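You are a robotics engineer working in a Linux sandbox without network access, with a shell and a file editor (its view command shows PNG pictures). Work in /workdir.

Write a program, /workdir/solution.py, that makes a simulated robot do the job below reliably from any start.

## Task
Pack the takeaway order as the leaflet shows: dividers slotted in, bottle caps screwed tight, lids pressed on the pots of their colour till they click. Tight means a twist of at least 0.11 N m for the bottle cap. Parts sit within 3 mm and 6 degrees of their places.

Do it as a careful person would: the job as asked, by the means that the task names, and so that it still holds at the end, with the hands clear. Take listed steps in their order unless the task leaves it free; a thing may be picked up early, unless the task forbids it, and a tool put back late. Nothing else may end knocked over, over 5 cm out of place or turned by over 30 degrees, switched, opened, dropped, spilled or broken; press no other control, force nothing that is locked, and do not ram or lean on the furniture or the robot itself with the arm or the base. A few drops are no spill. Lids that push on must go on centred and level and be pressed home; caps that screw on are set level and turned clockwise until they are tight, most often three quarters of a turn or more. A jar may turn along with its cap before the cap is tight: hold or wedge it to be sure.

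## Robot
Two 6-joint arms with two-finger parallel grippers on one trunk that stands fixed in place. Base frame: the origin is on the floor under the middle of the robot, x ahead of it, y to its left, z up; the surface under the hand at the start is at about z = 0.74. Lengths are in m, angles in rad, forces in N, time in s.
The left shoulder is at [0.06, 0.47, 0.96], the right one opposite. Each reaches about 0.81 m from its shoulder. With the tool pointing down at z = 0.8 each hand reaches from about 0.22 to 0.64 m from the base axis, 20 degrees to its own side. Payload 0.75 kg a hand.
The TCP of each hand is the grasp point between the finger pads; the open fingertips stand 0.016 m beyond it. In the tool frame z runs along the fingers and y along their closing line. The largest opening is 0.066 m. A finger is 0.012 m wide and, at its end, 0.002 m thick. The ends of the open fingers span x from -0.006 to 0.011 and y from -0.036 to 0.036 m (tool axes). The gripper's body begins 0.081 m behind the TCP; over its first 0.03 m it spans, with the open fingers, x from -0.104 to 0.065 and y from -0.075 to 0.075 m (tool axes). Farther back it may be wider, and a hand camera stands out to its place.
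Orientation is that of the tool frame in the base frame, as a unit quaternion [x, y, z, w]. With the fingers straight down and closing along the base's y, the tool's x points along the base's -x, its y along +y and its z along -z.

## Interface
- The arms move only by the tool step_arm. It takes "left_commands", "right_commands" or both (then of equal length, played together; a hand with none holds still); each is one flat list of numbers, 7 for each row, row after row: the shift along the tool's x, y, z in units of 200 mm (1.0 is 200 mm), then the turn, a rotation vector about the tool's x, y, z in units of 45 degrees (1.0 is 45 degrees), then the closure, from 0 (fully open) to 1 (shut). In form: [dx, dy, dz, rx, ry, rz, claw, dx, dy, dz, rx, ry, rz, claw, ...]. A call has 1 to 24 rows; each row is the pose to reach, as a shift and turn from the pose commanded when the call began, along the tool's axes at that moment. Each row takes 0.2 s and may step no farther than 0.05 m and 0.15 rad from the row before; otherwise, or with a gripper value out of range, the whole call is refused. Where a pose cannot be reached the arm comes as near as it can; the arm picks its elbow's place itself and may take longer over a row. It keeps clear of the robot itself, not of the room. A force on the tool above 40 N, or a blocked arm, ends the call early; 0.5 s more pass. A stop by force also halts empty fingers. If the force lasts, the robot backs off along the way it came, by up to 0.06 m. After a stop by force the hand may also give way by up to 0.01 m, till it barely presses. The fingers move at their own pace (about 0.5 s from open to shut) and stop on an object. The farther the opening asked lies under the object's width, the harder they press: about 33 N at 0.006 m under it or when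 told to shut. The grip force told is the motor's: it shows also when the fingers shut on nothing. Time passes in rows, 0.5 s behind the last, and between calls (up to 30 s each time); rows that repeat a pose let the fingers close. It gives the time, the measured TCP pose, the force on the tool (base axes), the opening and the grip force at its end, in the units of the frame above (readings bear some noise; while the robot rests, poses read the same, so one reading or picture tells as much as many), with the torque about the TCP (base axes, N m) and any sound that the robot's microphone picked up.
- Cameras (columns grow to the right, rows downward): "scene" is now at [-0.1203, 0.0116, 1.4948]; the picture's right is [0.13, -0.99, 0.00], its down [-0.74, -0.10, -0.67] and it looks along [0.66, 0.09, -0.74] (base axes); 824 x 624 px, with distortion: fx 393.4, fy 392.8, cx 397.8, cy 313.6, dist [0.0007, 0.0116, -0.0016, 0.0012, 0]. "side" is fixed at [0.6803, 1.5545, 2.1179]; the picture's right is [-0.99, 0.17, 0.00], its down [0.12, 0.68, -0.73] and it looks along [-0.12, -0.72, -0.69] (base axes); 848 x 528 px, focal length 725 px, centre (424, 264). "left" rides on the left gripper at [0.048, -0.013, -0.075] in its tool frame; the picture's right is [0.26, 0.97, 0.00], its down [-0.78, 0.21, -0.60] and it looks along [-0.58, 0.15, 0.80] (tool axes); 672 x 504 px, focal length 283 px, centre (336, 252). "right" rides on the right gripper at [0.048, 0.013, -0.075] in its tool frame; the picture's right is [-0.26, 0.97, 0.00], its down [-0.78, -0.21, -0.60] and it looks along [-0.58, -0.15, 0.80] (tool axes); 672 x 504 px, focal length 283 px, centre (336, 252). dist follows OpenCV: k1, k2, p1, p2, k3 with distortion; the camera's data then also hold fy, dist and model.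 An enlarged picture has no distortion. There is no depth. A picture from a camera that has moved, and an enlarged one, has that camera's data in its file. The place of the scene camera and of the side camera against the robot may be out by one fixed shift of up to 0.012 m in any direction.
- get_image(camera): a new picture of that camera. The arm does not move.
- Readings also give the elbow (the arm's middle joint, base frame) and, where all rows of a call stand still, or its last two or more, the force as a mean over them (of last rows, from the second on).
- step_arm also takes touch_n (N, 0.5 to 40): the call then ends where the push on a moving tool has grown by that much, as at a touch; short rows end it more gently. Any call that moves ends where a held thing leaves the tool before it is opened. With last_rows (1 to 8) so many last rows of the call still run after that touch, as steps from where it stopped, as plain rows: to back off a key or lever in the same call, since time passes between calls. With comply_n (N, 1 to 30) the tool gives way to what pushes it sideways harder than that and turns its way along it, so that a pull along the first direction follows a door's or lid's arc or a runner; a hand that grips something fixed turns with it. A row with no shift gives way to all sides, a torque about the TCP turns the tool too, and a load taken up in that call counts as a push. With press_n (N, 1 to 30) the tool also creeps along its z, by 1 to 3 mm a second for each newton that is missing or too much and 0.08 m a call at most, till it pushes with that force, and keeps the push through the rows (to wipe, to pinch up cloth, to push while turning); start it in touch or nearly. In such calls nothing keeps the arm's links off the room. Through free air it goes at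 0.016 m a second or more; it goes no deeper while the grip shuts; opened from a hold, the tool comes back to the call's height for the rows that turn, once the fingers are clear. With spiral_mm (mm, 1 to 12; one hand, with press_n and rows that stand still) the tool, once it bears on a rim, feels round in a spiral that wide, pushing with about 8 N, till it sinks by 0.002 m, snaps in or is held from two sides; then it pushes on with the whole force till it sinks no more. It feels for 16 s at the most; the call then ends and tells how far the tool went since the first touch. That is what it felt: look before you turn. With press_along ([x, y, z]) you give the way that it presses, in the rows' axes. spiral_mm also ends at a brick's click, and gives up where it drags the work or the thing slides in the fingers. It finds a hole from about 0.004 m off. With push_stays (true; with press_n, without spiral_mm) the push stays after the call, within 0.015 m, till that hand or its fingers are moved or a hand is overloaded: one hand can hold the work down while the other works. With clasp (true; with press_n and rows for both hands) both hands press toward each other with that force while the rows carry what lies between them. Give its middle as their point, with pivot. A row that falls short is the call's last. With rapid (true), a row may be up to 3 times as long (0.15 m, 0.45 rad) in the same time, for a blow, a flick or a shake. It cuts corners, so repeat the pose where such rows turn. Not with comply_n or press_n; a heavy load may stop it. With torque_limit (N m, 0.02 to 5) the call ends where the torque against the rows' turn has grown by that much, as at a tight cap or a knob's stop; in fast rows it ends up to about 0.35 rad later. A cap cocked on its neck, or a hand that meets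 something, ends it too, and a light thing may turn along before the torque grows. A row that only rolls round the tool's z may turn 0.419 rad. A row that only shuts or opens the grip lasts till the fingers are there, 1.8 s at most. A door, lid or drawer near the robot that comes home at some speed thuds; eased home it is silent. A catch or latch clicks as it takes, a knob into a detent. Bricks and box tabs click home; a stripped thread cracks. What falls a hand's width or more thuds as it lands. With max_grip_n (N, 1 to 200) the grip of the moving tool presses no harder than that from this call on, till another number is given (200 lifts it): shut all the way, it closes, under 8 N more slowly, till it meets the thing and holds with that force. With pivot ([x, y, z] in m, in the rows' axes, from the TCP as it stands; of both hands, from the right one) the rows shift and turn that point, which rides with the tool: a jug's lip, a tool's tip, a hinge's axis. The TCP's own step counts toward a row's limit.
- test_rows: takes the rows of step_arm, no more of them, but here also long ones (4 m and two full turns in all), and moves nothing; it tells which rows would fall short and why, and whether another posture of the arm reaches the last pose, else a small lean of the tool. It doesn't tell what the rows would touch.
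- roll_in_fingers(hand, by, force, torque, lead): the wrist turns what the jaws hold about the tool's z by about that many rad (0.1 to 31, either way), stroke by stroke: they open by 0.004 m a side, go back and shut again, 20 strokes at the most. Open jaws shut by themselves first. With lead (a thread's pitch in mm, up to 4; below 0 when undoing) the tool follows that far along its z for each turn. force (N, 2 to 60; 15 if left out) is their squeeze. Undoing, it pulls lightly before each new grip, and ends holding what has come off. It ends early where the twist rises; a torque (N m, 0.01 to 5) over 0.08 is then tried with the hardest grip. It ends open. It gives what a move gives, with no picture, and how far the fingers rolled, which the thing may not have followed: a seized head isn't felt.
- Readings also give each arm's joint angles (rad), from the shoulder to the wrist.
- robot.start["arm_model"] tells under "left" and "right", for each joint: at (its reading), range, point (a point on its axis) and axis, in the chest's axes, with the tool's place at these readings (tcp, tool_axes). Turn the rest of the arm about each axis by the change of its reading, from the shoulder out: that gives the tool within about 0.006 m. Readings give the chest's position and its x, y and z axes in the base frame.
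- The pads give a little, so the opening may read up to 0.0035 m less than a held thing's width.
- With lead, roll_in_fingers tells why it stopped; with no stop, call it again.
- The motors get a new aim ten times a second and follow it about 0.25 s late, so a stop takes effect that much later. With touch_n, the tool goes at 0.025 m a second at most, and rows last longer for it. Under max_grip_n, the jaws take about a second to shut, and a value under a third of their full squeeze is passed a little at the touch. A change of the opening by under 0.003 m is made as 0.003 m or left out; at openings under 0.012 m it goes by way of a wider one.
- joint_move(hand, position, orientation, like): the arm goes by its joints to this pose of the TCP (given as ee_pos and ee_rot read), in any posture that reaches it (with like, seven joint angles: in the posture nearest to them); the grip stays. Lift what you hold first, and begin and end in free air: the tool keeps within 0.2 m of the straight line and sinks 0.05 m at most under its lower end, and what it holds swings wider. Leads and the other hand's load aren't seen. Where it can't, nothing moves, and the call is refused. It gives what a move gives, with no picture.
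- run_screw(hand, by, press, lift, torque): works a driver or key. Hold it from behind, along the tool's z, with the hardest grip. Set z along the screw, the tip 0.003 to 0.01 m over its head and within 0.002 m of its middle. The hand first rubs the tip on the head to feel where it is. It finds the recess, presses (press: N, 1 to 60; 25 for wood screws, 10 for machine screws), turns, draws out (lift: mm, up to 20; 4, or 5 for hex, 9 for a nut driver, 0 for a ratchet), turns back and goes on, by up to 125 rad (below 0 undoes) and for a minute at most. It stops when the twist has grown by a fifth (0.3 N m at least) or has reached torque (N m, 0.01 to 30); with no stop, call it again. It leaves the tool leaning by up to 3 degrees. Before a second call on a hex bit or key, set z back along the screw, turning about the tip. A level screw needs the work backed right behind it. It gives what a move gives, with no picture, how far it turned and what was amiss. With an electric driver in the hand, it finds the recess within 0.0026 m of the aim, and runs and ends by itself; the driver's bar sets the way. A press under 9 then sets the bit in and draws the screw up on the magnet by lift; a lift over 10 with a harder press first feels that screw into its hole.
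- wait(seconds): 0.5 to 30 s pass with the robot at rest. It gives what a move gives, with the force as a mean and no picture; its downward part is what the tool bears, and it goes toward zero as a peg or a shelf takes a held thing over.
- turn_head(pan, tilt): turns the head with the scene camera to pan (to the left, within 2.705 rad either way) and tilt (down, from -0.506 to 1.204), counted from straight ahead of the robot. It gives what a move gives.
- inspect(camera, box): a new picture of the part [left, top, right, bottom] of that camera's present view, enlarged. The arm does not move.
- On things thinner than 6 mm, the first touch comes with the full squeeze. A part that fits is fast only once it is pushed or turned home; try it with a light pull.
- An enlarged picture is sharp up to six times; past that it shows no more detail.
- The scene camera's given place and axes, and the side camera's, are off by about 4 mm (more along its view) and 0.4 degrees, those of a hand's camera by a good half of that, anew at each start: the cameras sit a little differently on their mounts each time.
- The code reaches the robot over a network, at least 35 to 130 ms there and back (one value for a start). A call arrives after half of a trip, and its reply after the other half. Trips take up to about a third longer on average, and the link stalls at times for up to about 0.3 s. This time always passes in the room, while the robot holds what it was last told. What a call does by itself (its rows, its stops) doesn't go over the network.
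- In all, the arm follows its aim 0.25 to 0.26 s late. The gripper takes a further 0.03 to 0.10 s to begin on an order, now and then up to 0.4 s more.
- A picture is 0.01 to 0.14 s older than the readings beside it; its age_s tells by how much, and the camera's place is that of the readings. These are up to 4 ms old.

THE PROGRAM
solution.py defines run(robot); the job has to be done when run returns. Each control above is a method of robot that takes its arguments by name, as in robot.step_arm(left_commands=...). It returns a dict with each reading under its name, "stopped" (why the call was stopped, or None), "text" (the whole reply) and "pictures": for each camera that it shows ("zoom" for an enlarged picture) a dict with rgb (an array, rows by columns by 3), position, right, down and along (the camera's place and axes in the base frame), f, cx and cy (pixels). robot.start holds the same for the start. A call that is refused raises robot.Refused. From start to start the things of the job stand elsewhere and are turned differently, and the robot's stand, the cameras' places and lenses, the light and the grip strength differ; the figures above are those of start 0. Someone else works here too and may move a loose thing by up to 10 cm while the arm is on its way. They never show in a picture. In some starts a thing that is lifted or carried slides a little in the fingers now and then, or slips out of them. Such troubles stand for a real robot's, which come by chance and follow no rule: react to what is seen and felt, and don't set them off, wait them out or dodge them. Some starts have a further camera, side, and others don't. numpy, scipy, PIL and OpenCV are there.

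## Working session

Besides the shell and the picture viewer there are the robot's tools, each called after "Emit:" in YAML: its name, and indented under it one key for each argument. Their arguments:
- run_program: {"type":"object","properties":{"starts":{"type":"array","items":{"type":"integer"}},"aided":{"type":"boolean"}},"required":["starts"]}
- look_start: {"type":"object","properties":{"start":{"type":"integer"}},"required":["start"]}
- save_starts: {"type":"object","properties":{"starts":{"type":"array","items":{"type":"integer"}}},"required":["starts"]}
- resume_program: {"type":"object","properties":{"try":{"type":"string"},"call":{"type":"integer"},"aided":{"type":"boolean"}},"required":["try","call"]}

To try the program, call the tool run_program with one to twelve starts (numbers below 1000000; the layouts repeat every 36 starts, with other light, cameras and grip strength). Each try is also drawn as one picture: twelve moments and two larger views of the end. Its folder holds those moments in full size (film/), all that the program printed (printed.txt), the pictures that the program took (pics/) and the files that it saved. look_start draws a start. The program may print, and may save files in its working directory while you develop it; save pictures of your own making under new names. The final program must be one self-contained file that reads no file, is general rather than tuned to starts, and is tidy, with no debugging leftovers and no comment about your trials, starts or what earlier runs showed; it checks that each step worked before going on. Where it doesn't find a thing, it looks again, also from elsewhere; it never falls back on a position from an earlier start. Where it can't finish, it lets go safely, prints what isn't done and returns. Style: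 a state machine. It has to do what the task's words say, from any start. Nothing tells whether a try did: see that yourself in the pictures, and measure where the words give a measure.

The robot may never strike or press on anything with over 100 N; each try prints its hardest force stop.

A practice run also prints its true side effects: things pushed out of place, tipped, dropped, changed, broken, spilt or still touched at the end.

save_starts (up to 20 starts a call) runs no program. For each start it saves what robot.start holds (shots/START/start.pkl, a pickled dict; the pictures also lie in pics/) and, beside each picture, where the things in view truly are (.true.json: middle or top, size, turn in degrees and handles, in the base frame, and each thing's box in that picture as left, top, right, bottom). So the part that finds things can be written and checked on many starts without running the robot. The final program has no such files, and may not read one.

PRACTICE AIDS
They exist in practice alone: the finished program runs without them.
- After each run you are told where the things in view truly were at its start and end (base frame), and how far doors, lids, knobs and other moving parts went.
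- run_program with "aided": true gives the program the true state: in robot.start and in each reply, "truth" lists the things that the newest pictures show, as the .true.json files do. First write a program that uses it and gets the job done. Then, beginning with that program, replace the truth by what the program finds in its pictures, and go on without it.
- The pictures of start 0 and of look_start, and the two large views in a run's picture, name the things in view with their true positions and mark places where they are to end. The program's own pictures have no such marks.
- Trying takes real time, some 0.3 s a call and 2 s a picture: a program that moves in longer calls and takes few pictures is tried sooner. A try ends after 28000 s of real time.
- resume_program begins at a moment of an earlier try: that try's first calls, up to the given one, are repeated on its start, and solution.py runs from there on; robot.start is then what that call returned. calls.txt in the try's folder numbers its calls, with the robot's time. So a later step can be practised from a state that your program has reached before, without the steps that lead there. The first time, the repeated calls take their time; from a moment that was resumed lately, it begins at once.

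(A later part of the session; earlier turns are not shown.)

```bash
cd /workdir; cat src/55_arm.py src/70_planning.py
```

```text
# --------------------------------------------------------------------------------------------------------- arm

JOINT_BIAS = np.array([0.7, 0.35, 0.5, 2.3, 2.0, 2.5]) * DEG
JOINT_DRIFT = np.array([0.07, 0.1, 0.12, 0.18, 0.18, 0.15]) * DEG
FRICTION = np.array([2.3, 14.0, 5.5, 3.4, 3.3, 2.5]) * 1e-3     # by how much each joint trails its command, rad
STIFFNESS = np.array([200, 300, 250, 50, 50, 15.0])             # N m per rad


def blend(a, b, t):
    """The pose at share t of the way from a to b, with the wrist's centre going straight."""
    R = a[:3, :3] @ Rotation.from_rotvec(t * to_twist(inv(a) @ b)[3:]).as_matrix()
    wrist = (1 - t) * carry(a, [0, 0, -HAND]) + t * carry(b, [0, 0, -HAND])
    return pose(R, wrist + HAND * R[:, 2])


def length_in_rows(a, b, stride, swing):
    x = to_twist(inv(a) @ b)
    return max(norm(x[:3]) / stride, norm(x[3:]) / swing)


def resample(path, stride, swing, ease=False):
    """Evenly timed poses along a path, without its first one."""
    run = np.r_[0, np.cumsum([length_in_rows(a, b, stride, swing) + 1e-6 for a, b in zip(path, path[1:])])]
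    if ease:
        t = np.linspace(0, 1, int(np.ceil(1.5 * run[-1])) + 2)[1:]
        marks = run[-1] * t * t * (3 - 2 * t)
    else:
        marks = np.concatenate([np.linspace(a, b, int(np.ceil(b - a)) + 1)[1:] for a, b in zip(run, run[1:])])
    legs = np.clip(np.searchsorted(run, marks - 1e-9) - 1, 0, len(path) - 2)
    return [blend(path[k], path[k + 1], (m - run[k]) / (run[k + 1] - run[k])) for k, m in zip(legs, marks)]


class Arm:
    """One arm: where it truly is, and moves that make up for the friction in its joints."""

    def __init__(self, world, name):
        self.world, self.name, self.side = world, name, SIDES[name]
        self.base = Frame(world.belief, pose(p=shoulder(self.side)), sigmas(6, 2, 0.12, 0.05))
        self.bias = JointError(world.belief, JOINT_BIAS)
        self.drift = JointError(world.belief, JOINT_DRIFT)
        mount = from_twist(np.array(CAMERA_MOUNTS[name]))
        self.camera = Camera(world.belief, name, mount, sigmas(3, 4, 0.3, 0.3), self)
        self.palm = Body(*PALM, carry(mount, LENS_HOUSING))
        self.reading = None
        self.lag = np.zeros(6)          # command minus reading
        self.claw = 0.0
        self.held = None

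    def read(self, reply):
        q = np.delete(reply[self.name + '_joint angles'], 2)
        _, _, tool, axes, points = link_poses(self.side, q)
        J = np.cross(axes, tool[:3, 3] - points).T
        missing = reply[self.name + '_ee_pos'] - shoulder(self.side) - tool[:3, 3]
        q = q + J.T @ np.linalg.solve(J @ J.T + 0.01 * np.eye(3), missing)
        if self.reading is not None:
            way = norm((q - self.reading) * [1, 1, 1, 0.6, 0.6, 0.4])
            keep = np.exp(-way / 1.2) if way > 2e-3 else 1.0
            self.drift.value = self.drift.value * keep
            self.world.belief.loosen(self.drift, JOINT_DRIFT * np.sqrt(1 - keep ** 2), keep)
        self.reading = q
        self.opening = reply[self.name + '_grip_width']
        self.force = np.array(reply[self.name + '_contact_force'])
        self.torque = np.array(reply[self.name + '_ft_torque'])

    @property
    def error(self):
        return self.bias.value + self.drift.value

    @property
    def pose(self):
        return self.pose_at(self.reading)

    def pose_at(self, reading):
        return self.base.pose @ forward(self.side, reading + self.error)

    def sensitivity(self):
        _, _, _, axes, points = link_poses(self.side, self.reading + self.error)
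        J = self.base.sensitivity()
        J[:, self.bias.span] = J[:, self.drift.span] = adjoint(self.base.pose) @ np.c_[np.cross(points, axes), axes].T
        return J

    def finger(self, s):
        return self.pose @ shift(y=s * self.opening / 2)

    def bodies(self):
        upper, forearm, tool = self.base.pose @ link_poses(self.side, self.reading + self.error)[:3]
        return [(FINGER_BODIES[1], self.finger(1)), (FINGER_BODIES[-1], self.finger(-1)), (self.palm, tool),
                (FOREARM_BODY, forearm), (UPPER_ARM_BODY, upper)]

    def joints_for(self, tools):
        return inverse(self.side, inv(self.base.pose) @ tools) - self.error

    def reaches(self, tools, margin=0.0):
        q = self.joints_for(tools)
        return np.all((q >= JOINT_LOW + margin) & (q <= JOINT_HIGH - margin), -1)

    def send(self, commands, **options):
        """Plays commanded poses, given as they would read, in one call."""
        start = inv(forward(self.side, self.reading + self.lag))
        rows = [np.r_[to_twist(start @ c) / np.repeat([0.2, np.pi / 4], 3), self.claw] for c in commands]
        reply = self.world.robot.step_arm(**{self.name + '_commands': np.ravel(rows).tolist()}, **options)
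        self.world.read(reply)
        return reply

    def follow(self, joints, **options):
        """Takes the joints through these readings. Each is led by as much as it trails in its direction."""
        last, lag, commands = self.reading, self.lag, [forward(self.side, self.reading + self.lag)]
        marks = []
        for q in joints:
            way = np.sign(q - last) * (np.abs(q - last) > 6e-4)
            lag, last = np.where(way == 0, lag, way * FRICTION), np.where(way == 0, last, q)
            steps = resample([commands[-1], forward(self.side, last + lag)], 0.046, 0.14)
            commands += steps
            marks += [way] * len(steps)
        for k in range(0, len(marks), 24):
            before, part = self.reading, commands[k + 1:k + 25]
            reply = self.send(part, **options)
            self.note_lag(part[-1], self.reading - before, marks[k:k + 24], reply['stopped'])
            if reply['stopped']:
                break
        return reply

    def note_lag(self, command, moved, ways, stopped):
        """A joint that has just turned trails by its friction; what else it lacks is sag, or chance if the move was short."""
        way = np.zeros(6)
        for step in ways:
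            way = np.where(step == 0, way, step)
        lag = wrap(inverse(self.side, command) - self.reading)
        trust = np.clip(np.abs(moved).max() / 0.15, 0.4, 1) * (way != 0)
        self.lag = np.zeros(6) if stopped else lag + trust * (way * FRICTION - lag)

    def wrist_fix(self, frame, goal):
        """Joint readings at which the wrist alone has put a frame in the tool straight above a goal, and turned like it."""
        M = self.pose @ frame
        axes, points = link_poses(self.side, self.reading + self.error)[3:]
        rates = np.c_[np.cross(axes, M[:3, 3] - self.base.position - points)[:, :2], axes[:, 2]]
        miss = np.r_[(goal - M)[:2, 3], wrap(yaw_of(goal) - yaw_of(M))]
        return self.reading + np.r_[0, 0, 0, np.linalg.solve(rates[3:].T, miss)]

    def set_opening(self, opening):
        self.claw = float(np.clip(1 - opening / OPENING, 0, 1))

    def grip(self, opening, **options):
        self.set_opening(opening)
        return self.send([forward(self.side, self.reading + self.lag)], **options)


class Push:
    """A frame in an arm's tool that bears straight down on something, at whatever height it rests."""

    def __init__(self, arm, frame):
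        self.arm, self.frame = arm, frame
        self.force = 0.0
        self.friction = FRICTION * np.sign(self.give(arm.reading).round(5))
        self.trim = np.zeros(6)

    def give(self, q):
        """By how much the joints yield to each newton."""
        _, _, tool, axes, points = link_poses(self.arm.side, q)
        return -np.cross(axes, (tool @ self.frame)[:3, 3] - points)[:, 2] / STIFFNESS

    def joints(self, goals):
        height = (self.arm.pose @ self.frame)[2, 3]
        return self.arm.joints_for(shift(z=height - goals[0][2, 3]) @ goals @ inv(self.frame))

    def step(self, goals, force, **options):
        """Takes the frame from over the first goal through the others, and makes up for how far it was pushed aside."""
        arm, joints = self.arm, self.joints(goals)
        commands = [forward(arm.side, arm.reading + arm.lag)]
        for last, q in zip(joints, joints[1:]):
            self.friction = np.where(np.abs(q - last) > 1e-3, np.sign(q - last) * FRICTION, self.friction)
            commands.append(forward(arm.side, q + self.friction + force * self.give(q) + self.trim))
        reply = arm.send(resample(commands, 0.008, 0.14), **options)
        if reply['stopped']:
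            self.force, arm.lag, self.trim = 0.0, np.zeros(6), np.zeros(6)
            self.friction = FRICTION * np.sign(self.give(arm.reading).round(5))
        else:
            self.force, arm.lag = force, wrap(inverse(arm.side, commands[-1]) - arm.reading)
            self.trim += 0.6 * (self.joints(goals[-1:])[0] - arm.reading) * [1, 1, 1, 1, 1, 0]
        return reply

    def build(self, goal, force):
        while self.force < force:
            if self.step(np.array([goal, goal]), min(self.force + 7, force))['stopped']:
                raise Trouble('the hand has met something hard')

    def slacken(self, lag):
        self.arm.send(resample([forward(self.arm.side, self.arm.reading + x) for x in (self.arm.lag, lag)], 0.008, 0.14))
        self.arm.lag = lag


# ---------------------------------------------------------------------------------------------------- planning

PAD = np.array([3.6, 0, 14]) * MM       # middle of the fingertips' pads, in the tool's frame
FINGER_POINTS = np.concatenate([skin(FINGERTIP, 5 * MM), skin(KNUCKLE, 12 * MM)])
PALM_POINTS = np.concatenate([skin(part, 18 * MM) for part in PALM])
LEANS = np.array([0, 8, -8, 15, -15, 22, -22, 29, -29, 36, 43, 50]) * DEG
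HEADINGS = np.arange(48) * np.pi / 24
FLIPS = np.array([0, np.pi])


@dataclass(eq=False)
class Grip:
    """How a kind of thing is held. Lengths are in millimetres."""
    width: float
    height: float               # of the fingertips above its foot
    force: float
    spare: float                # by how much the fingers are wider as they come
    slack: float                # and as they leave
    rise: float                 # from where they hold it to where they are clear of it, in metres
    play: np.ndarray = None     # standard deviations of its pose in its place
    gates: tuple = ()           # heights over its place at which it enters something, with tolerances along x and y
    offsets: tuple = (0,)       # places along its length

    def __post_init__(self):
        lean, offset = (v.ravel() for v in np.meshgrid(LEANS, self.offsets))
        R = pointing(0 * lean, lean)
        pads = np.c_[offset, 0 * offset, self.height + 2 * np.cos(lean) + 5 * np.abs(np.sin(lean))] * MM
        self.grasps = pose(R, pads - R @ PAD)       # the tool in the thing's frame
        self.awkward = (lean / (22 * DEG)) ** 2 + (offset / 30) ** 2


GRIPS = {
    'long divider': Grip(3, 22, 30, 18, 9, 0.04, sigmas(0.5, 1, 1, 0.3), ((31, 0.8, 3), (15, 3, 0.8)),
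                         (0, 16, -16, 48, -48, 62, -62)),
    'short divider': Grip(3, 22, 30, 18, 9, 0.04, sigmas(0.5, 1, 2, 2), ((38, 0.8, 2), (19, 3, 0.8)),
                          (16, -16, 22, -22, 30, -30, 40, -40, 50, -50)),
    'toast': Grip(29, 52, 5, 24, 12, 0.05, sigmas(2.5, 0.7, 1.5, 1.5), ((38, 3, 1.5),), (0, 12, -12, 24, -24)),
    'bottle': Grip(54, 62, 25, 12, 9, 0.07, sigmas(2, 0.5, 0.7, 1), ((38, 2, 2),)),
    'cap': Grip(36, 3, 20, 18, 10, 0.035, sigmas(0.7, 2, 2, 1), ((8, 0.8, 0.8),)),
    **{c + ' pot': Grip(51, 39, 12, 14, 7, 0.035, sigmas(2, 0.5, 0.7, 1), ((38, 3, 3),)) for c in SAUCES},
    **{c + ' lid': Grip(58.5, 2, 12, 7.5, 5, 0.03, sigmas(1, 2.5, 2, 1), ((7, 0.8, 0.8),)) for c in SAUCES},
}
BY_CAP = replace(GRIPS['bottle'], width=36, height=112, force=60, spare=18, slack=12, rise=0.035)
BY_LID = replace(GRIPS['red pot'], width=58.5, height=47, spare=7.5, slack=5, rise=0.03)
TWIST = Grip(36, 4.5, 60, 18, 14, 0.035)
THUMB = Grip(0, 10, 10, 0, 0, 0.035)


def finger_points(opening):
    half = FINGER_POINTS + [0, opening / 2, 0]
    return np.concatenate([half, half * [1, -1, 1]])


def palm_points(arm):
    return np.concatenate([PALM_POINTS, carry(arm.camera.local, skin(LENS_HOUSING, 11 * MM))])


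def clearance(poses, points, obstacles, far=0.03):
    """The least distance between some points, at each of their poses, and the obstacles; at most `far`."""
    least = np.full(len(poses), far)
    middle = (points.min(0) + points.max(0)) / 2
    centres, radius = carry(poses, middle), norm(points - middle, axis=1).max()
    for body, M in obstacles:
        near = body.distance(carry(inv(M), centres), radius + far) < radius + far
        if near.any():
            distances = body.distance(carry(inv(M) @ poses[near], points), far)
            least[near] = np.minimum(least[near], distances.min(1))
    return least


def reach_cost(arm, tools, rise):
    """How awkward it is for an arm to hold the tool at each pose and to lift it from there; infinite if it can't."""
    q = arm.joints_for(tools)
    fine = arm.reaches(tools, 0.07) & arm.reaches(shift(z=rise) @ tools, 0.03)
    return np.where(fine, (np.maximum(1.0 - q[..., 2], 0) / 0.25) ** 2 + (q[..., 5] / 2.2) ** 2, np.inf)


def stance_cost(arm, tools, opening, obstacles, target, rise):
    """Like reach_cost, with what a narrow space around the hand adds. The fingers may come near the target."""
    cost = reach_cost(arm, tools, rise)
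    fine = np.isfinite(cost)
    if fine.any():
        poses, palm, fingers = tools[fine], palm_points(arm), finger_points(opening)
        upper = np.concatenate([palm, fingers[fingers[:, 2] < -0.03]])
        room = np.min([clearance(poses, fingers, obstacles, 0.012),
                       clearance(poses, palm, obstacles + [target], 0.016) - 4 * MM,
                       carry(poses, upper)[..., 2].min(1) - TABLE - 4 * MM], 0)
        cost[fine] += np.where(room > 1 * MM, (np.maximum(9 * MM - room, 0) / (2.5 * MM)) ** 2, np.inf)
    return cost


def stances(arm, thing, grip, M, opening, obstacles, rise):
    """The cost of each grasp of a thing that stands at M, for each way in which it may be turned."""
    tools = M @ spin(turns_of(thing))[None] @ grip.grasps[:, None]
    cost = stance_cost(arm, tools.reshape(-1, 4, 4), opening * MM, obstacles, (thing.shape.body, M), rise)
    return cost.reshape(len(grip.grasps), -1)


def turns_of(thing):
    return HEADINGS if thing.shape.round else FLIPS


def sweep(arm, a, b, count):
    """Poses from a to b, swung round the shoulder, that tip nothing which is upright at both ends."""
    centre, ends = arm.base.position, []
    for tool in (a, b):
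        x, y, z = carry(tool, [0, 0, -HAND]) - centre
        bearing = np.arctan2(y, x)
        ends.append([bearing, np.hypot(x, y), z, bearing + wrap(heading_of(tool) - bearing)])
    t = np.linspace(0, 1, count)[:, None]
    bearing, radius, z, heading = ((1 - t) * ends[0] + t * ends[1]).T
    first, last = (turn(2, -end[3]) @ tool[:3, :3] for end, tool in zip(ends, (a, b)))
    R = turn(2, heading) @ first @ Rotation.from_rotvec(t * Rotation.from_matrix(first.T @ last).as_rotvec()).as_matrix()
    wrist = centre + np.c_[radius * np.cos(bearing), radius * np.sin(bearing), z]
    return pose(R, wrist + HAND * R[..., 2])


def find_path(arm, goal, load, obstacles):
    """A way across everything, from straight above the tool to straight above a goal. None if there is none."""
    start = arm.pose
    points = np.concatenate([finger_points(arm.opening)[::2], palm_points(arm), load])
    count = 3 + int(max(norm((goal - start)[:3, 3]) / 0.015, np.abs(arm.joints_for(goal) - arm.reading).max() / 0.06))
    across = sweep(arm, start, goal, count)
    inwards = arm.base.position - across[:, :3, 3]
    inwards = inwards * [1, 1, 0] / norm(inwards[:, :2], axis=1)[:, None]
    along = np.linspace(0, 1, count)
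    hump = np.clip(4 * np.minimum(along, 1 - along), 0, 1)
    for margin in (0.025, 0.015, 0.008, 0.004):
        for retreat in (0.0, 0.04, 0.09, 0.16):
            path = pose(p=retreat * hump[:, None] * inwards) @ across
            lifts = np.zeros(count)
            for _ in range(30):
                poses = shift(z=lifts) @ path
                room = np.minimum(clearance(poses, points, obstacles), carry(poses, points)[..., 2].min(1) - TABLE)
                if room.min() >= margin:
                    break
                lifts[room < margin] += 0.01
            heights = arch(path[:, 2, 3] + lifts)
            path = shift(z=heights - path[:, 2, 3]) @ path
            if room.min() >= margin and arm.reaches(path).all():
                return path
    return None


def arch(heights):
    """The lowest curve above the heights that never sags, held level for a little longer round each peak."""
    padded = np.pad(heights, 1, 'edge')
    heights = np.max([padded[:-2], padded[1:-1], padded[2:]], 0)
    i, j, k = np.meshgrid(*[np.arange(len(heights))] * 3, indexing='ij', sparse=True)
    chords = heights[i] + (heights[j] - heights[i]) * (k - i) / np.maximum(j - i, 1)
    return np.where((i <= k) & (k <= j), chords, -np.inf).max((0, 1))
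```

```bash
cd /workdir; cat src/75_order.py src/60_world.py
```

```text
# ------------------------------------------------------------------------------------------------------- order

COLUMNS = (-65, 0, 65)
CAP_REST = 112.5 * MM           # of a loose cap's foot above the bottle's
LID_REST = 45 * MM
RELAY_COST = 6.0


@dataclass(eq=False)
class Slot:
    """A place that the leaflet shows: in the carrier, or on the thing in the slot below."""
    kind: str
    place: np.ndarray
    below: 'Slot' = None
    thing: Thing = None
    fast: bool = False          # whether the cap is tight or the lid has clicked
    turned: float = 0.0
    stops: int = 0              # turns in a row that the cap has resisted
    nudges: int = 0

    @property
    def miss(self):
        """How far, and by what angle, the thing is off its place."""
        middle, M = self.thing.shape.body.middle, inv(self.place) @ self.thing.local
        yaw = 0 if self.thing.shape.round else wrap(yaw_of(M), np.pi)
        return norm((carry(M, middle) - middle)[:2 if self.below else 3]), np.hypot(lean_of(M), yaw)

    def holds(self, distance, angle):
        if self.thing is None:
            return False
        return self.fast if self.below else self.miss[0] < distance and self.miss[1] < angle

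    @property
    def done(self):
        """The tolerance leaves a margin for what the cameras can't tell, and less of it after each correction."""
        return self.holds(min(2.0 + 0.3 * self.nudges, 2.9) * MM, 4.5 * DEG)


def leaflet_steps():
    """The leaflet's steps, each a list of slots that may be filled in any order."""
    def in_carrier(kind, x, y, yaw=0):
        return Slot(kind, upright((x * MM, y * MM, FLOOR), yaw * DEG))

    bottles = [in_carrier('bottle', x, 32.5) for x in COLUMNS]
    pots = [in_carrier(colour + ' pot', x, -32.5) for colour, x in zip(SAUCES, COLUMNS)]
    return [[in_carrier('long divider', 0, 0)],
            [in_carrier('short divider', x, 0, 90) for x in (-32.5, 32.5)],
            [in_carrier('toast', x, 0, 90) for x in (-117, 117)],
            bottles,
            [Slot('cap', shift(z=CAP_REST), bottle) for bottle in bottles],
            pots,
            [Slot(colour + ' lid', shift(z=LID_REST), pot) for colour, pot in zip(SAUCES, pots)]]


class Purpose(Enum):
    BRING = auto()
    NUDGE = auto()
    SCREW = auto()
    PRESS = auto()


@dataclass
class Move:
    """One arm takes one thing to a place, which is in the frame of `onto` or else on the table, or works on it."""
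    cost: float
    thing: Thing = None
    arm: Arm = None
    grip: Grip = None
    grasp: np.ndarray = None    # the tool in the thing's frame
    pick_turn: float = 0.0      # of that frame about the thing's axis, where it stands
    set_turn: float = 0.0       # and where it is to go
    onto: Thing = None
    place: np.ndarray = None
    slot: Slot = None
    purpose: Purpose = Purpose.BRING
    span: float = 0.0           # by how much the hand can turn a cap

    @property
    def source(self):
        return level(self.thing.pose) @ spin(self.pick_turn)

    @property
    def target(self):
        return level(self.place if self.onto is None else self.onto.pose @ self.place) @ spin(self.set_turn)


def cheapest(moves):
    return min(moves, key=lambda move: move.cost, default=Move(np.inf))


class Planner:
    """Chooses moves from what the world holds at one moment."""

    def __init__(self, world):
        self.world = world
        self.pickings = {}

    def picking(self, arm, thing, grip=None):
        grip = grip or GRIPS[thing.kind]
        if (arm, thing, grip) not in self.pickings:
            opening = grip.width + (grip.slack if thing.slot and not thing.slot.below else grip.spare)
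            self.pickings[arm, thing, grip] = stances(arm, thing, grip, level(thing.pose), opening,
                                                      self.world.obstacles(thing), grip.rise)
        return self.pickings[arm, thing, grip]

    def setting(self, arm, thing, M, obstacles=None):
        grip = GRIPS[thing.kind]
        obstacles = self.world.obstacles(thing) if obstacles is None else obstacles
        return stances(arm, thing, grip, level(M), grip.width + grip.slack, obstacles, 0.05)

    @staticmethod
    def join(arm, thing, picking, setting, grip=None):
        grip, turns = grip or GRIPS[thing.kind], turns_of(thing)
        cost = grip.awkward + picking.min(1) + setting.min(1)
        k = cost.argmin()
        return Move(cost[k], thing, arm, grip, grip.grasps[k], turns[picking[k].argmin()], turns[setting[k].argmin()])

    def free_things(self, kind):
        return [thing for thing in self.world.things if thing.kind == kind and thing.known and not thing.slot]

    def next_move(self, slot):
        onto = slot.below.thing if slot.below else self.world.carrier
        if slot.thing is None:
            move = self.fill(slot, onto.pose @ slot.place)
            if move.place is not None:
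                return move
        elif slot.kind == 'cap':
            move = cheapest(self.stroke(arm, slot.thing) for arm in self.world.arms)
        elif slot.below:
            move = replace(self.on_the_spot(slot.thing, THUMB), purpose=Purpose.PRESS)
        else:
            closed = any(rider.slot.fast for rider in self.world.riders(slot.thing))
            grip = GRIPS[slot.kind] if not closed else BY_CAP if slot.kind == 'bottle' else BY_LID
            move = replace(self.on_the_spot(slot.thing, grip), purpose=Purpose.NUDGE)
        if slot.thing and move.thing:
            turned = yaw_of(move.source) - yaw_of(onto.pose @ slot.place)
            move.set_turn = turned if slot.thing.shape.round else np.pi * np.round(turned / np.pi)
        return replace(move, onto=onto, place=slot.place, slot=slot)

    def on_the_spot(self, thing, grip):
        pickings = {arm: self.picking(arm, thing, grip) for arm in self.world.arms}
        return cheapest(self.join(arm, thing, cost, cost, grip) for arm, cost in pickings.items())

    def stroke(self, arm, cap):
        """The grasp from which an arm can turn a cap far clockwise with little effort."""
        cost, count = self.picking(arm, cap, TWIST), len(HEADINGS)
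        along = cost[:, (np.arange(count)[:, None] - np.arange(count)) % count]
        steps = np.arange(count)
        effort = np.cumsum(np.where(along < 12, along, np.inf), -1) / (steps + 1) + TWIST.awkward[:, None, None]
        effort = np.where(steps >= 4, 0.5 * effort + count / np.maximum(steps, 1), np.inf)
        k, first, length = np.unravel_index(effort.argmin(), effort.shape)
        return Move(effort.min(), cap, arm, TWIST, TWIST.grasps[k], HEADINGS[first], purpose=Purpose.SCREW,
                    span=HEADINGS[length])

    def fill(self, slot, M):
        """The best first move towards filling a slot, whose pose is M."""
        things, arms = self.free_things(slot.kind), self.world.arms
        settings = {arm: self.setting(arm, things[0], M) for arm in arms if things}
        best = cheapest(self.join(arm, thing, self.picking(arm, thing), settings[arm]) for arm in arms for thing in things)
        if best.cost > RELAY_COST + 4 and 'divider' not in slot.kind:
            best = cheapest([best] + [self.relay(thing, settings) for thing in things])
        return best

    def relay(self, thing, settings):
        """A move to a free spot on the table from which another grasp can take the thing on."""
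        grip, spots = GRIPS[thing.kind], self.free_spots(thing)
        first = min(self.world.arms, key=lambda arm: (grip.awkward + self.picking(arm, thing).min(1)).min())
        second = min(self.world.arms, key=lambda arm: (grip.awkward + settings[arm].min(1)).min())
        turns = HEADINGS[::4] if thing.shape.round else FLIPS
        tools = spots[:, None, None] @ spin(turns)[None, :, None] @ grip.grasps[None, None]
        bound = sum((reach_cost(arm, tools, 0.05).min(1) + grip.awkward + other.min(1)).min(1)
                    for arm, other in ((first, self.picking(first, thing)), (second, settings[second])))
        best = Move(np.inf)
        for k in np.argsort(bound)[:12]:
            if bound[k] + RELAY_COST < best.cost:
                there = [stances(arm, thing, grip, spots[k], grip.width + grip.spare, self.world.obstacles(thing), grip.rise)
                         for arm in (first, second)]
                move = self.join(first, thing, self.picking(first, thing), there[0])
                cost = RELAY_COST + move.cost + self.join(second, thing, there[1], settings[second]).cost
                if cost < best.cost:
                    best = replace(move, cost=cost, place=spots[k])
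        return best

    def free_spots(self, thing):
        """Poses on the table with room round them."""
        x, y = np.meshgrid(*[np.arange(a, b, 0.02) for a, b in zip(TABLE_LOW, TABLE_HIGH)])
        yaws = np.zeros(1) if thing.shape.round else np.arange(6) * np.pi / 6
        spots = upright(np.c_[x.ravel(), y.ravel(), np.full(x.size, TABLE)][:, None], yaws).reshape(-1, 4, 4)
        spots = spots[self.world.on_table(carry(spots, thing.shape.body.corners * [0.6, 1, 1])).all(1)]
        return spots[clearance(spots, thing.shape.skin, self.world.obstacles(thing)) > 0.01]


# ------------------------------------------------------------------------------------------------------- world

INVENTORY = (['carrier', 'leaflet', 'rack', 'long divider'] + 2 * ['short divider'] + 3 * ['bottle']
             + [c + part for part in (' pot', ' lid') for c in SAUCES] + 2 * ['toast'] + 3 * ['cap'])


ON_TABLE = sigmas(7, 0.4, 0.3, 6)
RACK_SLOTS = [shift(0, y, 7 * MM) for y in (0.04, 0.0, -0.04)]
TABLE_LOW, TABLE_HIGH = np.array([0.17, -0.62]), np.array([0.86, 0.85])


def given_pose(picture):
    u, _, v = np.linalg.svd(np.stack([picture['right'], picture['down'], picture['along']], 1))
    return pose(u @ v, picture['position'])


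class World:
    """What is known of the robot and the things, and the looking that keeps it up to date."""

    def __init__(self, robot):
        self.robot = robot
        self.rng = np.random.default_rng(0)
        self.belief = Filter()
        self.arms = [Arm(self, name) for name in SIDES]
        pictures = robot.start['pictures']
        self.scene = Camera(self.belief, 'scene', given_pose(pictures['scene']), sigmas(8, 10, 0.5, 0.5))
        for camera in [self.scene] + [arm.camera for arm in self.arms]:
            camera.lens = View(pictures[camera.name], np.ones(3))
            camera.lens.rgb = None
            camera.grey = np.full(3, 128.0)
        self.things = [Thing(self.belief, kind) for kind in INVENTORY]
        self.carrier, self.leaflet, self.rack = self.things[:3]
        for divider, slot in zip(self.things[3:6], RACK_SLOTS):
            divider.reset(self.rack, slot, sigmas(1, 0.4, 1, 0.5))
            divider.found = True
        self.table = np.array([[0.29, -0.25], [0.29, 0.25]])
        self.read(robot.start)

    def read(self, reply):
        for arm in self.arms:
            arm.read(reply)

    def photograph(self, camera, around=None):
        """A new picture, enlarged to the part that shows some points if they are given."""
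        lens = camera.lens
        if around is None:
            return self.robot.get_image(camera=camera.name)['pictures'][camera.name]
        pixels = lens.project(carry(inv(camera.pose), around))
        low, high = np.clip(pixels.min(0), 0, lens.size), np.clip(pixels.max(0), 0, lens.size)
        size = lens.size * np.clip(((high - low + 12) / lens.size).max(), 1 / 5, 0.98)
        low = np.clip((low + high - size) / 2, 0, lens.size - size)
        corners = [int(round(v)) for v in (*low, *(low + size))]
        return self.robot.inspect(camera=camera.name, box=corners)['pictures']['zoom']

    def bodies(self, camera):
        """Everything that may stand in the way of a view: body, pose and the thing that it is, if any."""
        robot = [(PLATFORM, np.eye(4))] + [(body, M) for arm in self.arms for body, M in arm.bodies()
                                           if body is not arm.palm or camera is not arm.camera]
        return [(*part, None) for part in robot] + [(t.shape.body, t.pose, t) for t in self.things if t.known]

    def obstacles(self, *but):
        standing = [t for t in self.things if t.known and not t.carried_by
                    and not any(t is other or t.rides_on(other) for other in but)]
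        return [(PLATFORM, np.eye(4))] + [(t.shape.body, t.pose) for t in standing]

    def on_table(self, points):
        """Whether points lie over that part of the table which is spanned by the things that have stood on it."""
        feet = [carry(t.pose, t.shape.body.corners)[:, :2] for t in self.things if t.known and t.parent is None]
        feet = np.concatenate(feet + [self.table])
        hull = ConvexHull(feet)
        self.table = feet[hull.vertices]
        return np.all(points[..., :2] @ hull.equations[:, :2].T + hull.equations[:, 2] < 0, -1)

    def member(self, camera, thing, company, bodies):
        """A thing as one of a company that moves with its first, and the bodies that may hide it or blend with it."""
        C, M, shape = camera.pose, thing.pose, thing.shape
        ray = carry(M, shape.body.middle) - C[:3, 3]
        wide = np.arcsin(min(1, (shape.body.radius + 0.03) / norm(ray)))
        screens = []
        for body, B, other in bodies:
            towards = carry(B, body.middle) - C[:3, 3]
            apart = np.arccos(np.clip(ray @ towards / norm(ray) / norm(towards), -1, 1))
            near = norm(towards) < body.radius or apart < wide + np.arcsin(body.radius / norm(towards))
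            if near and other is not thing:
                alike = other is not None and other.shape.colour in ALIKE[shape.colour]
                screens.append((body, inv(B) @ C, alike, inv(B) @ M if other in company else None))
        return shape, inv(company[0].pose) @ M, screens

    def group(self, camera, company):
        bodies = self.bodies(camera)
        return [self.member(camera, thing, company, bodies) for thing in company]

    def riders(self, thing):
        return [other for other in self.things if other.rides_on(thing)]

    def fit(self, view, camera, thing, riders=()):
        group = self.group(camera, [thing, *riders])
        return fit_group(view, group, inv(camera.pose) @ thing.pose, thing.doubt(camera), self.rng)

    def table_grey(self, camera, picture):
        view, C = View(picture, np.full(3, 128.0)), camera.pose
        pixels = np.stack(np.meshgrid(*[np.arange(8, n - 8, 12) for n in view.size]), -1).reshape(-1, 2)
        rays = np.c_[(pixels - view.centre) / view.f, np.ones(len(pixels))] @ C[:3, :3].T
        spots = C[:2, 3] + rays[:, :2] * (TABLE - C[2, 3]) / np.minimum(rays[:, 2:], -1e-3)
        free = ~view.covered([(body, inv(C) @ B) for body, B, *_ in self.bodies(camera)], 6)[pixels[:, 1], pixels[:, 0]]
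        colours = view.rgb[pixels[:, 1], pixels[:, 0]]
        tint = np.abs(colours / (colours.mean(1, keepdims=True) + 1) - camera.grey / camera.grey.mean()).max(1)
        bare = free & (tint < 0.14) & np.all((spots > [0.27, -0.4]) & (spots < [0.8, 0.62]), 1)
        if bare.sum() > 40:
            camera.grey = np.median(colours[bare], 0)
        return camera.grey

    def absorb(self, A, fit, floor):
        """Puts a fit into the filter, but trusts it no further than the standard deviations of the floor."""
        damping = inv(np.eye(6) + fit.weight * floor ** 2)
        self.belief.update(A, damping @ fit.weight, damping @ fit.pull)

    def measure(self, view, camera, thing):
        """Fits a thing near where it is expected. The fit counts only if most of its edges show."""
        fit = self.fit(view, camera, thing)
        if fit and fit.good:
            blur = 0.3 * norm(thing.position - camera.position)
            floor = thing.shape.vagueness * sigmas(0.15 + blur, 0.3 + blur, 0.25, 0.1)
            self.absorb(thing.sensitivity_from(camera), fit, floor)
        return fit

    def measure_fingers(self, view, arm):
        for s, shape in FINGER_SHAPES.items():
            M = inv(arm.camera.local) @ shift(y=s * arm.opening / 2)
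            A = np.zeros((6, len(self.belief.cov)))
            A[:, arm.camera.span] = -adjoint(inv(M))
            fit = fit_group(view, [(shape, np.eye(4), [])], M, A @ self.belief.cov @ A.T, self.rng)
            if fit and fit.good:
                self.absorb(A, fit, sigmas(0.15, 0.2, 0.15, 0.15))

    def lock(self, view, camera, things):
        """Roughly finds a camera's pose from all standing things at once, so that no single one misleads it."""
        anchor, group = things[0], self.group(camera, things)
        M, cov = inv(camera.pose) @ anchor.pose, anchor.doubt(camera)
        edges = Edges(view, group, M)
        if len(edges) > 30 and edges.spread(cov) > 2.5:
            fit = fit_group(view, group, M, cov, self.rng)
            if fit.share < 0.4:
                return False
            self.absorb(anchor.sensitivity_from(camera), fit, sigmas(1.5, 1.5, 0.4, 0.4))
        return True

    def look(self, camera, around=None):
        """Takes a picture, brings every thing in it up to date and searches it for those that are missing."""
        picture = self.photograph(camera, around)
        view = View(picture, self.table_grey(camera, picture))
        arm = camera.parent
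        if arm and around is None and not arm.held:
            self.measure_fingers(view, arm)
        for thing in self.things:
            thing.fit = None
        known = [t for t in self.things if t.known and t is not self.leaflet]
        standing = [t for t in known if not t.carried_by]
        if arm and standing and not self.lock(view, camera, standing):
            return view
        for thing in known:
            thing.fit = self.measure(view, camera, thing)
        for thing in known:
            if thing.fit and thing.fit.absent and thing.parent is None:
                thing.found = False
        for thing in self.things:
            if not thing.found:
                self.search(view, camera, thing)
        return view

    def search(self, view, camera, thing):
        """Tries the likeliest few poses on the table for a missing thing and whatever rides on it."""
        to_camera, riders = inv(camera.pose), self.riders(thing)
        scale = view.f / norm(carry(to_camera, [0.45, camera.position[1], TABLE]))
        verdict = np.int8(view.shows(thing.shape.colour, scale))
        verdict[(verdict == 0) & (view.shows('table', scale) if riders else True)] = -1
        verdict[view.covered([(body, to_camera @ B) for body, B, *_ in self.bodies(camera)], 2)] = 0
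        tried = []
        for M in self.proposals(view, to_camera, thing, verdict):
            if len(tried) < 5 and all(norm((M - other)[:3, 3]) > 0.02 or abs(wrap(yaw_of(M) - yaw_of(other), np.pi)) > 0.3
                                      for other in tried):
                tried.append(M)
        thing.found, best = True, None
        for M in tried + [M @ spin(np.pi) for M in tried if riders and not thing.shape.round]:
            thing.reset(None, M, ON_TABLE)
            fit = self.fit(view, camera, thing, riders)
            if fit and fit.good and fit.matched >= 20 and (best is None or fit.merit > best[0]):
                speaks_for, against = colour_match(view, thing.shape, to_camera @ M @ from_twist(fit.twist), verdict)
                if against < 0.3 * speaks_for:
                    best = fit.merit, M @ from_twist(fit.twist)
            if best and best[0] > 0.75 and not riders:
                break
        thing.found = best is not None
        if best:
            thing.reset(None, upright([*best[1][:2, 3], TABLE], yaw_of(best[1])), ON_TABLE)
            thing.fit = self.fit(view, camera, thing, riders)
            if thing.fit and thing is not self.leaflet:
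                thing.loosen(sigmas(50, 0, 0, 0))
                self.absorb(thing.sensitivity_from(camera), thing.fit, sigmas(0.8, 0.8, 0.4, 0.3))

    def proposals(self, view, to_camera, thing, verdict):
        """Poses on the table at which the picture has a thing's colour, the likeliest first."""
        shape = thing.shape
        step = np.clip(shape.body.radius / 8, 5 * MM, 10 * MM)
        x, y = np.meshgrid(*[np.arange(a, b, step) for a, b in zip(TABLE_LOW, TABLE_HIGH)])
        spots = np.c_[x.ravel(), y.ravel(), np.full(x.size, TABLE)]
        facing = -np.pi / 2 if thing.kind == 'leaflet' else 0.0
        seen = carry(to_camera, spots + turn(2, facing) @ shape.probes.mean(0))
        size = int(np.clip(view.f * shape.size[:2].min() / 2 / np.median(norm(seen, axis=1)), 3, 99))
        density = cv2.blur(np.float32(verdict > 0), (size, size))
        spots = spots[view.look_up(density, seen) > 0.2]
        for other in self.things:
            if other.known:
                spots = spots[other.shape.body.distance(carry(inv(other.pose), spots + [0, 0, 2 * MM])) > 0.01]
        yaws = [0.0] if shape.round else facing + np.arange(-24, 25, 4) * DEG if facing else np.arange(-90, 90, 9) * DEG
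        poses = upright(spots[:, None], np.array(yaws)).reshape(-1, 4, 4)
        merit = []
        for part in np.array_split(poses, 1 + len(poses) // 4000):
            speaks_for, against = colour_match(view, shape, to_camera @ part, verdict)
            merit.append(np.where((speaks_for > 0.3) & (against < 0.5 * speaks_for), speaks_for - against, 0))
        merit = np.concatenate(merit)
        order = np.argsort(-merit)[:1500]
        return poses[order[merit[order] > 0]]
```

```bash
cd /workdir; cat dev/harness.py dev/x_run.py dev/build.sh dev/resume.py dev/calls.py dev/show.py; ls runs/019_start9 | head -20; sed -n 1,5p runs/019_start9/calls.txt; python3 dev/calls.py 019_start9 800 832 | cut -c1-250
```

```text
# ---- development harness
import pickle, time, io, base64, zlib, traceback
np.set_printoptions(precision=4, suppress=True, linewidth=200)
RESUME=None
class Recorder:
    def __init__(s, robot):
        s.robot=robot; s.start=robot.start; s.Refused=robot.Refused; s.log=[('start',{},s.pack(robot.start))]; s.truth=robot.start.get('truth'); s.n=0; s.spent=0; s.marks=[]; s.looks=[]; s.notes=[]; s.clock=robot.start.get('clock',0)
    def pack(s,r):
        r=dict(r)
        if r.get('pictures'): r['pictures']={k:{**p,'rgb':cv2.imencode('.png',p['rgb'],[cv2.IMWRITE_PNG_COMPRESSION,1])[1].tobytes()} for k,p in r['pictures'].items()}
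        return r
    def __getattr__(s,name):
        f=getattr(s.robot,name)
        def call(**kw):
            t=time.time(); r=f(**kw); s.spent+=time.time()-t; s.n+=1; s.log.append((name,kw,s.pack(r))); s.clock=r.get('clock',s.clock); s.last=r
            if 'truth' in r: s.truth=r['truth']
            return r
        return call
    def save(s,**extra):
        pickle.dump(dict(log=s.log,marks=s.marks,looks=s.looks,notes=s.notes,**extra),open('log.pkl','wb'))
def all_grips(): return {**GRIPS,**{k:v for k,v in globals().items() if isinstance(v,Grip)}}
def freeze(job):
    names={id(v):('shape',k) for k,v in SHAPES.items()}; names.update({id(v):('grip',k) for k,v in all_grips().items()})
    class P(pickle.Pickler):
        def persistent_id(s,o):
            if o is job.world.robot: return ('robot',0)
            if isinstance(o,type) and globals().get(o.__name__) is o and o.__module__==Job.__module__: return ('class',o.__name__)
            if isinstance(o,State): return ('state',o.name)
            if isinstance(o,Purpose): return ('purpose',o.name)
            return names.get(id(o))
    f=io.BytesIO(); P(f,2).dump(job); return zlib.compress(f.getvalue(),1)
def thaw(data,robot):
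    class U(pickle.Unpickler):
        def persistent_load(s,p): return {'robot':lambda k:robot,'shape':SHAPES.get,'class':globals().get,'state':lambda k:State[k],'purpose':lambda k:Purpose[k],'grip':all_grips().get}[p[0]](p[1])
    return U(io.BytesIO(zlib.decompress(data))).load()
def note(job,*a):
    r=job.world.robot; r.notes.append('%4d %6.1f '%(r.n,r.clock)+' '.join(map(str,a)))
def drive(job,stop=lambda job:False):
    r=job.world.robot
    try:
        while job.state is not State.DONE and not stop(job):
            r.marks.append((r.n,job.state.name,freeze(job)))
            m=job.move; st=job.state
            job.step()
            m=job.move
            if m and m.thing:
                t=m.thing; extra=''
                if st is State.CHOOSE and m.grasp is not None: extra='%s %s span %.0f cost %.1f lean %.0f off %.0f %s'%(m.purpose.name,m.arm.name,m.span/DEG,m.cost,lean_of(m.grasp@pose(turn(0,np.pi)))/DEG,carry(m.grasp,PAD)[0]/MM,'' if m.slot else 'RELAY')
                elif st is State.GRIP: extra='open %.1f inhand %s'%(m.arm.opening/MM,(to_twist(m.grasp@t.local)/np.repeat([MM,DEG],3)).round(1))
                elif st.name in('CARRY','SET','CHECK','SCREW','PRESS'):
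                    e=to_twist(inv(m.target)@t.pose)/np.repeat([MM,DEG],3); extra='err %s'%e.round(1)
                if t.fit and st is not State.CHOOSE: extra+=' fit %d/%d'%(t.fit.matched,t.fit.expected)
                note(job,st.name,t.kind,extra)
            else: note(job,st.name)
    except Exception: print(traceback.format_exc()[-1500:])
    r.marks.append((r.n,job.state.name,freeze(job)))
JOB=[]; _look=World.look
def logged_look(w,camera,around=None,**kw):
    if JOB: w.robot.looks.append((w.robot.n+1,camera.name,around,kw,freeze(JOB[0])))
    return _look(w,camera,around,**kw)
World.look=logged_look
def begin(robot):
    JOB.append(begin2(robot)); return JOB[0]
def begin2(robot):
    robot=Recorder(robot)
    if RESUME:
        robot.n=RESUME[0]; return thaw(base64.b64decode(RESUME[1]),robot)
    return Job(robot)
def finish(job):
    r=job.world.robot; r.save(first=RESUME[0] if RESUME else 0); open('notes.txt','w').write('\n'.join(r.notes)+'\n'); print('calls',r.n,'clock',r.clock,'done',sum(s.done for st in job.steps for s in st))
import re
def tell(job,what,M,push,pic=True):
    w=job.world; r=w.robot.last; a=push.arm; pic=pic and w.robot.truth is not None
    if pic: w.photograph(w.scene,carry(job.move.thing.pose,box((-50,50),(-50,50),(-110,40))))
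    T=sorted([t for t in w.robot.truth if 'div' not in t['name'] and norm(np.array(t['centre'][:2])-M[:2,3])<.02],key=lambda t:t['centre'][2]) if pic else []
    note(job,'   ',what,'d',((a.pose@push.frame-job.move.thing.pose)[:3,3]/MM).round(1),'F',a.force.round(),'Tz %.2f'%a.torque[2],(r['stopped'] or '')[:18],
         'b %s y%.0f t%.0f z%.0f t%.0f rel %.0f'%((np.array(T[0]['centre'])*1e3).astype(int),T[0]['yaw'],T[0]['tilt'],T[1]['centre'][2]*1e3,T[1]['tilt'],(T[1]['yaw']-T[0]['yaw'])%360) if len(T)==2 else '',*[l[:90] for l in r['text'].split('\n') if not re.match('left|right|chest|head|clock|stopped',l)])
def run(robot):
    job=begin(robot); drive(job,lambda j: j.world.robot.n>globals().get('STOP',1e9)); finish(job)
#!/bin/bash
# build.sh [extra files]: solution.py = src + extra
cd /workdir; cat src/[0-9]*.py "$@" > solution.py; python3 -m py_compile solution.py && wc -l solution.py
"""resume.py RUN CALL [STATE]: writes /tmp/resume.py with the job as it was after that call."""
import sys,pickle,base64
D=pickle.load(open(f'/workdir/runs/{sys.argv[1]}/log.pkl','rb')); n=int(sys.argv[2])
m=[m for m in D['marks'] if m[0]==n and (len(sys.argv)<4 or m[1]==sys.argv[3])][0]
open('/tmp/resume.py','w').write('RESUME=(%d,%r)\n'%(n,base64.b64encode(m[2]).decode())); print(m[1],len(m[2]))
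"""calls.py RUN A B: readings of the calls A..B, in mm."""
exec(open('/workdir/dev/lib.py').read())
D=load(sys.argv[1]); a,b=int(sys.argv[2]),int(sys.argv[3]); prev=None
for n in range(a,b+1):
    if n-D['first']>=len(D['log']): break
    m,k,r=D['log'][n-D['first']]
    if 'left_ee_pos' not in r: print(n,m,k['camera']); continue
    s='left' if 'left_commands' in k or k.get('hand')=='left' else 'right'; c=np.reshape(k.get(s+'_commands',[0]*7),(-1,7))
    R=Rotation.from_quat(r[s+'_ee_rot']).as_matrix()
    print(n,s[0],len(c),'cmd',(R@c[-1,:3]*200).round(1),'%.0f'%(c[-1,5]*45),'pos',(np.array(r[s+'_ee_pos'])*1000).round(1),'F',np.round(r[s+'_contact_force'],1),'Tz %.2f'%r[s+'_ft_torque'][2],'w %.1f/%.0f'%(r[s+'_grip_width']*1000,r[s+'_grip_force']),r['stopped'] or '',{x:v for x,v in k.items() if 'comm' not in x} or '',{x:v for x,v in r.items() if not re.match('left|right|chest|head|truth|pictures|text|clock|stopped',x)} or '')
exec(open('/workdir/dev/lib.py').read())
a=[x for x in sys.argv[2:] if x[0]!='-']; o=[x for x in sys.argv[2:] if x[0]=='-']
if not a: print([(l[0],l[1][0]) for l in load(sys.argv[1])['looks']])
else: show(sys.argv[1],list(map(int,a)),2 if '-2' in o else 1,raw='-r' in o)
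calls.txt
film
film.png
log.pkl
notes.txt
pics
printed.txt
solution.py
1 4.6 s step_arm
2 10.0 s step_arm
3 11.0 s step_arm
4 11.1 s inspect
5 14.7 s inspect
800 l 1 cmd [ 3.1 -2.2  9.6] 0 pos [403.  216.  806.8] F [11.1 -7.8 -3.9] Tz -0.04 w 57.3/10   
801 l 1 cmd [-0.  0.  0.] 0 pos [403.  216.  806.9] F [-1.   0.9  0.2] Tz -0.04 w 63.6/0   {'heard': 'snap'}
802 l 3 cmd [ 2.1 -1.7 33.2] -0 pos [403.8 215.9 835.4] F [ 1.5 -0.4 -7.5] Tz -0.06 w 63.6/0   
803 get_image left
804 l 4 cmd [-0.6 -1.6 60.7] 0 pos [403.  215.4 896.8] F [ 0.7 -0.1 -6.7] Tz -0.02 w 45.5/0   
805 l 5 cmd [-8.   5.4  7.3] -7 pos [400.3 220.1 910.6] F [ 7.6 -6.1 -2.7] Tz 0.02 w 18.5/0   
806 get_image left
807 l 8 cmd [ -4.4   1.6 -72.8] 0 pos [398.6 218.9 848.6] F [ 1.9 -0.4  3.2] Tz 0.03 w 0.0/25   
808 get_image left
809 l 5 cmd [  0.6   1.3 -28.8] 0 pos [398.8 219.1 818.9] F [ 1.8 -0.4  2.8] Tz -0.03 w 0.0/25   
810 l 1 cmd [ 0.1  0.4 -5.6] -1 pos [398.6 219.8 814.3] F [ 0.2 -0.8  8. ] Tz -0.07 w 0.0/26   
811 l 1 cmd [-1.3  1.3 -2.8] 0 pos [398.7 219.8 814.1] F [ 1.3 -1.6 11.6] Tz 0.02 w 0.0/26   
812 inspect scene
813 l 1 cmd [-1.5  1.1 -3.3] 0 pos [398.9 219.8 814. ] F [ 3.8 -3.3 15.5] Tz 0.05 w 0.0/26   
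814 inspect scene
815 l 1 cmd [-1.6  1.1 -3.2] 0 pos [399.  219.8 814. ] F [-2.8  2.2 18.1] Tz 0.03 w 0.0/26   
816 inspect scene
817 l 1 cmd [-1.6  1.1 -3.1] 0 pos [399.2 219.6 814.2] F [-1.7  1.4 21.5] Tz 0.07 w 0.0/26   
818 inspect scene
819 l 1 cmd [-1.8  1.2 -2.9] -0 pos [399.2 219.6 814.2] F [-6.6  2.8 23.9] Tz -0.05 w 0.0/25   
820 inspect scene
821 l 1 cmd [-1.7  1.2 -3.1] -0 pos [399.4 219.6 814.1] F [ 2.9 -2.3 29.7] Tz -0.01 w 0.0/26   
822 inspect scene
823 l 1 cmd [-1.9  1.2 -3.2] -0 pos [399.5 219.6 814.1] F [-2.6  0.1 33.3] Tz -0.11 w 0.0/26   
824 inspect scene
825 l 1 cmd [-1.9  1.2 -3.1] 0 pos [399.5 219.7 814.1] F [ 0.5 -0.5 36.4] Tz -0.02 w 0.0/26   
826 inspect scene
827 l 1 cmd [-1.9  1.2 -3.1] 0 pos [399.6 219.8 814.1] F [ 1.8 -1.4 40.4] Tz 0.03 w 0.0/26   
828 inspect scene
829 l 6 cmd [ 14.9 -10.1  37.8] 0 pos [413.1 210.1 840.6] F [ 1.6 -1.2 -7.2] Tz -0.02 w 0.0/0   
830 l 1 cmd [ 0.  0. -0.] 0 pos [413.4 210.1 841.1] F [ 2.1 -2.7 -6.6] Tz 0.00 w 0.0/0   
831 l 3 cmd [ 1.4 -0.8 42.6] 0 pos [416.8 209.9 883.5] F [ 1.3 -1.1 -6.9] Tz -0.10 w 0.0/0   
832 get_image left
```

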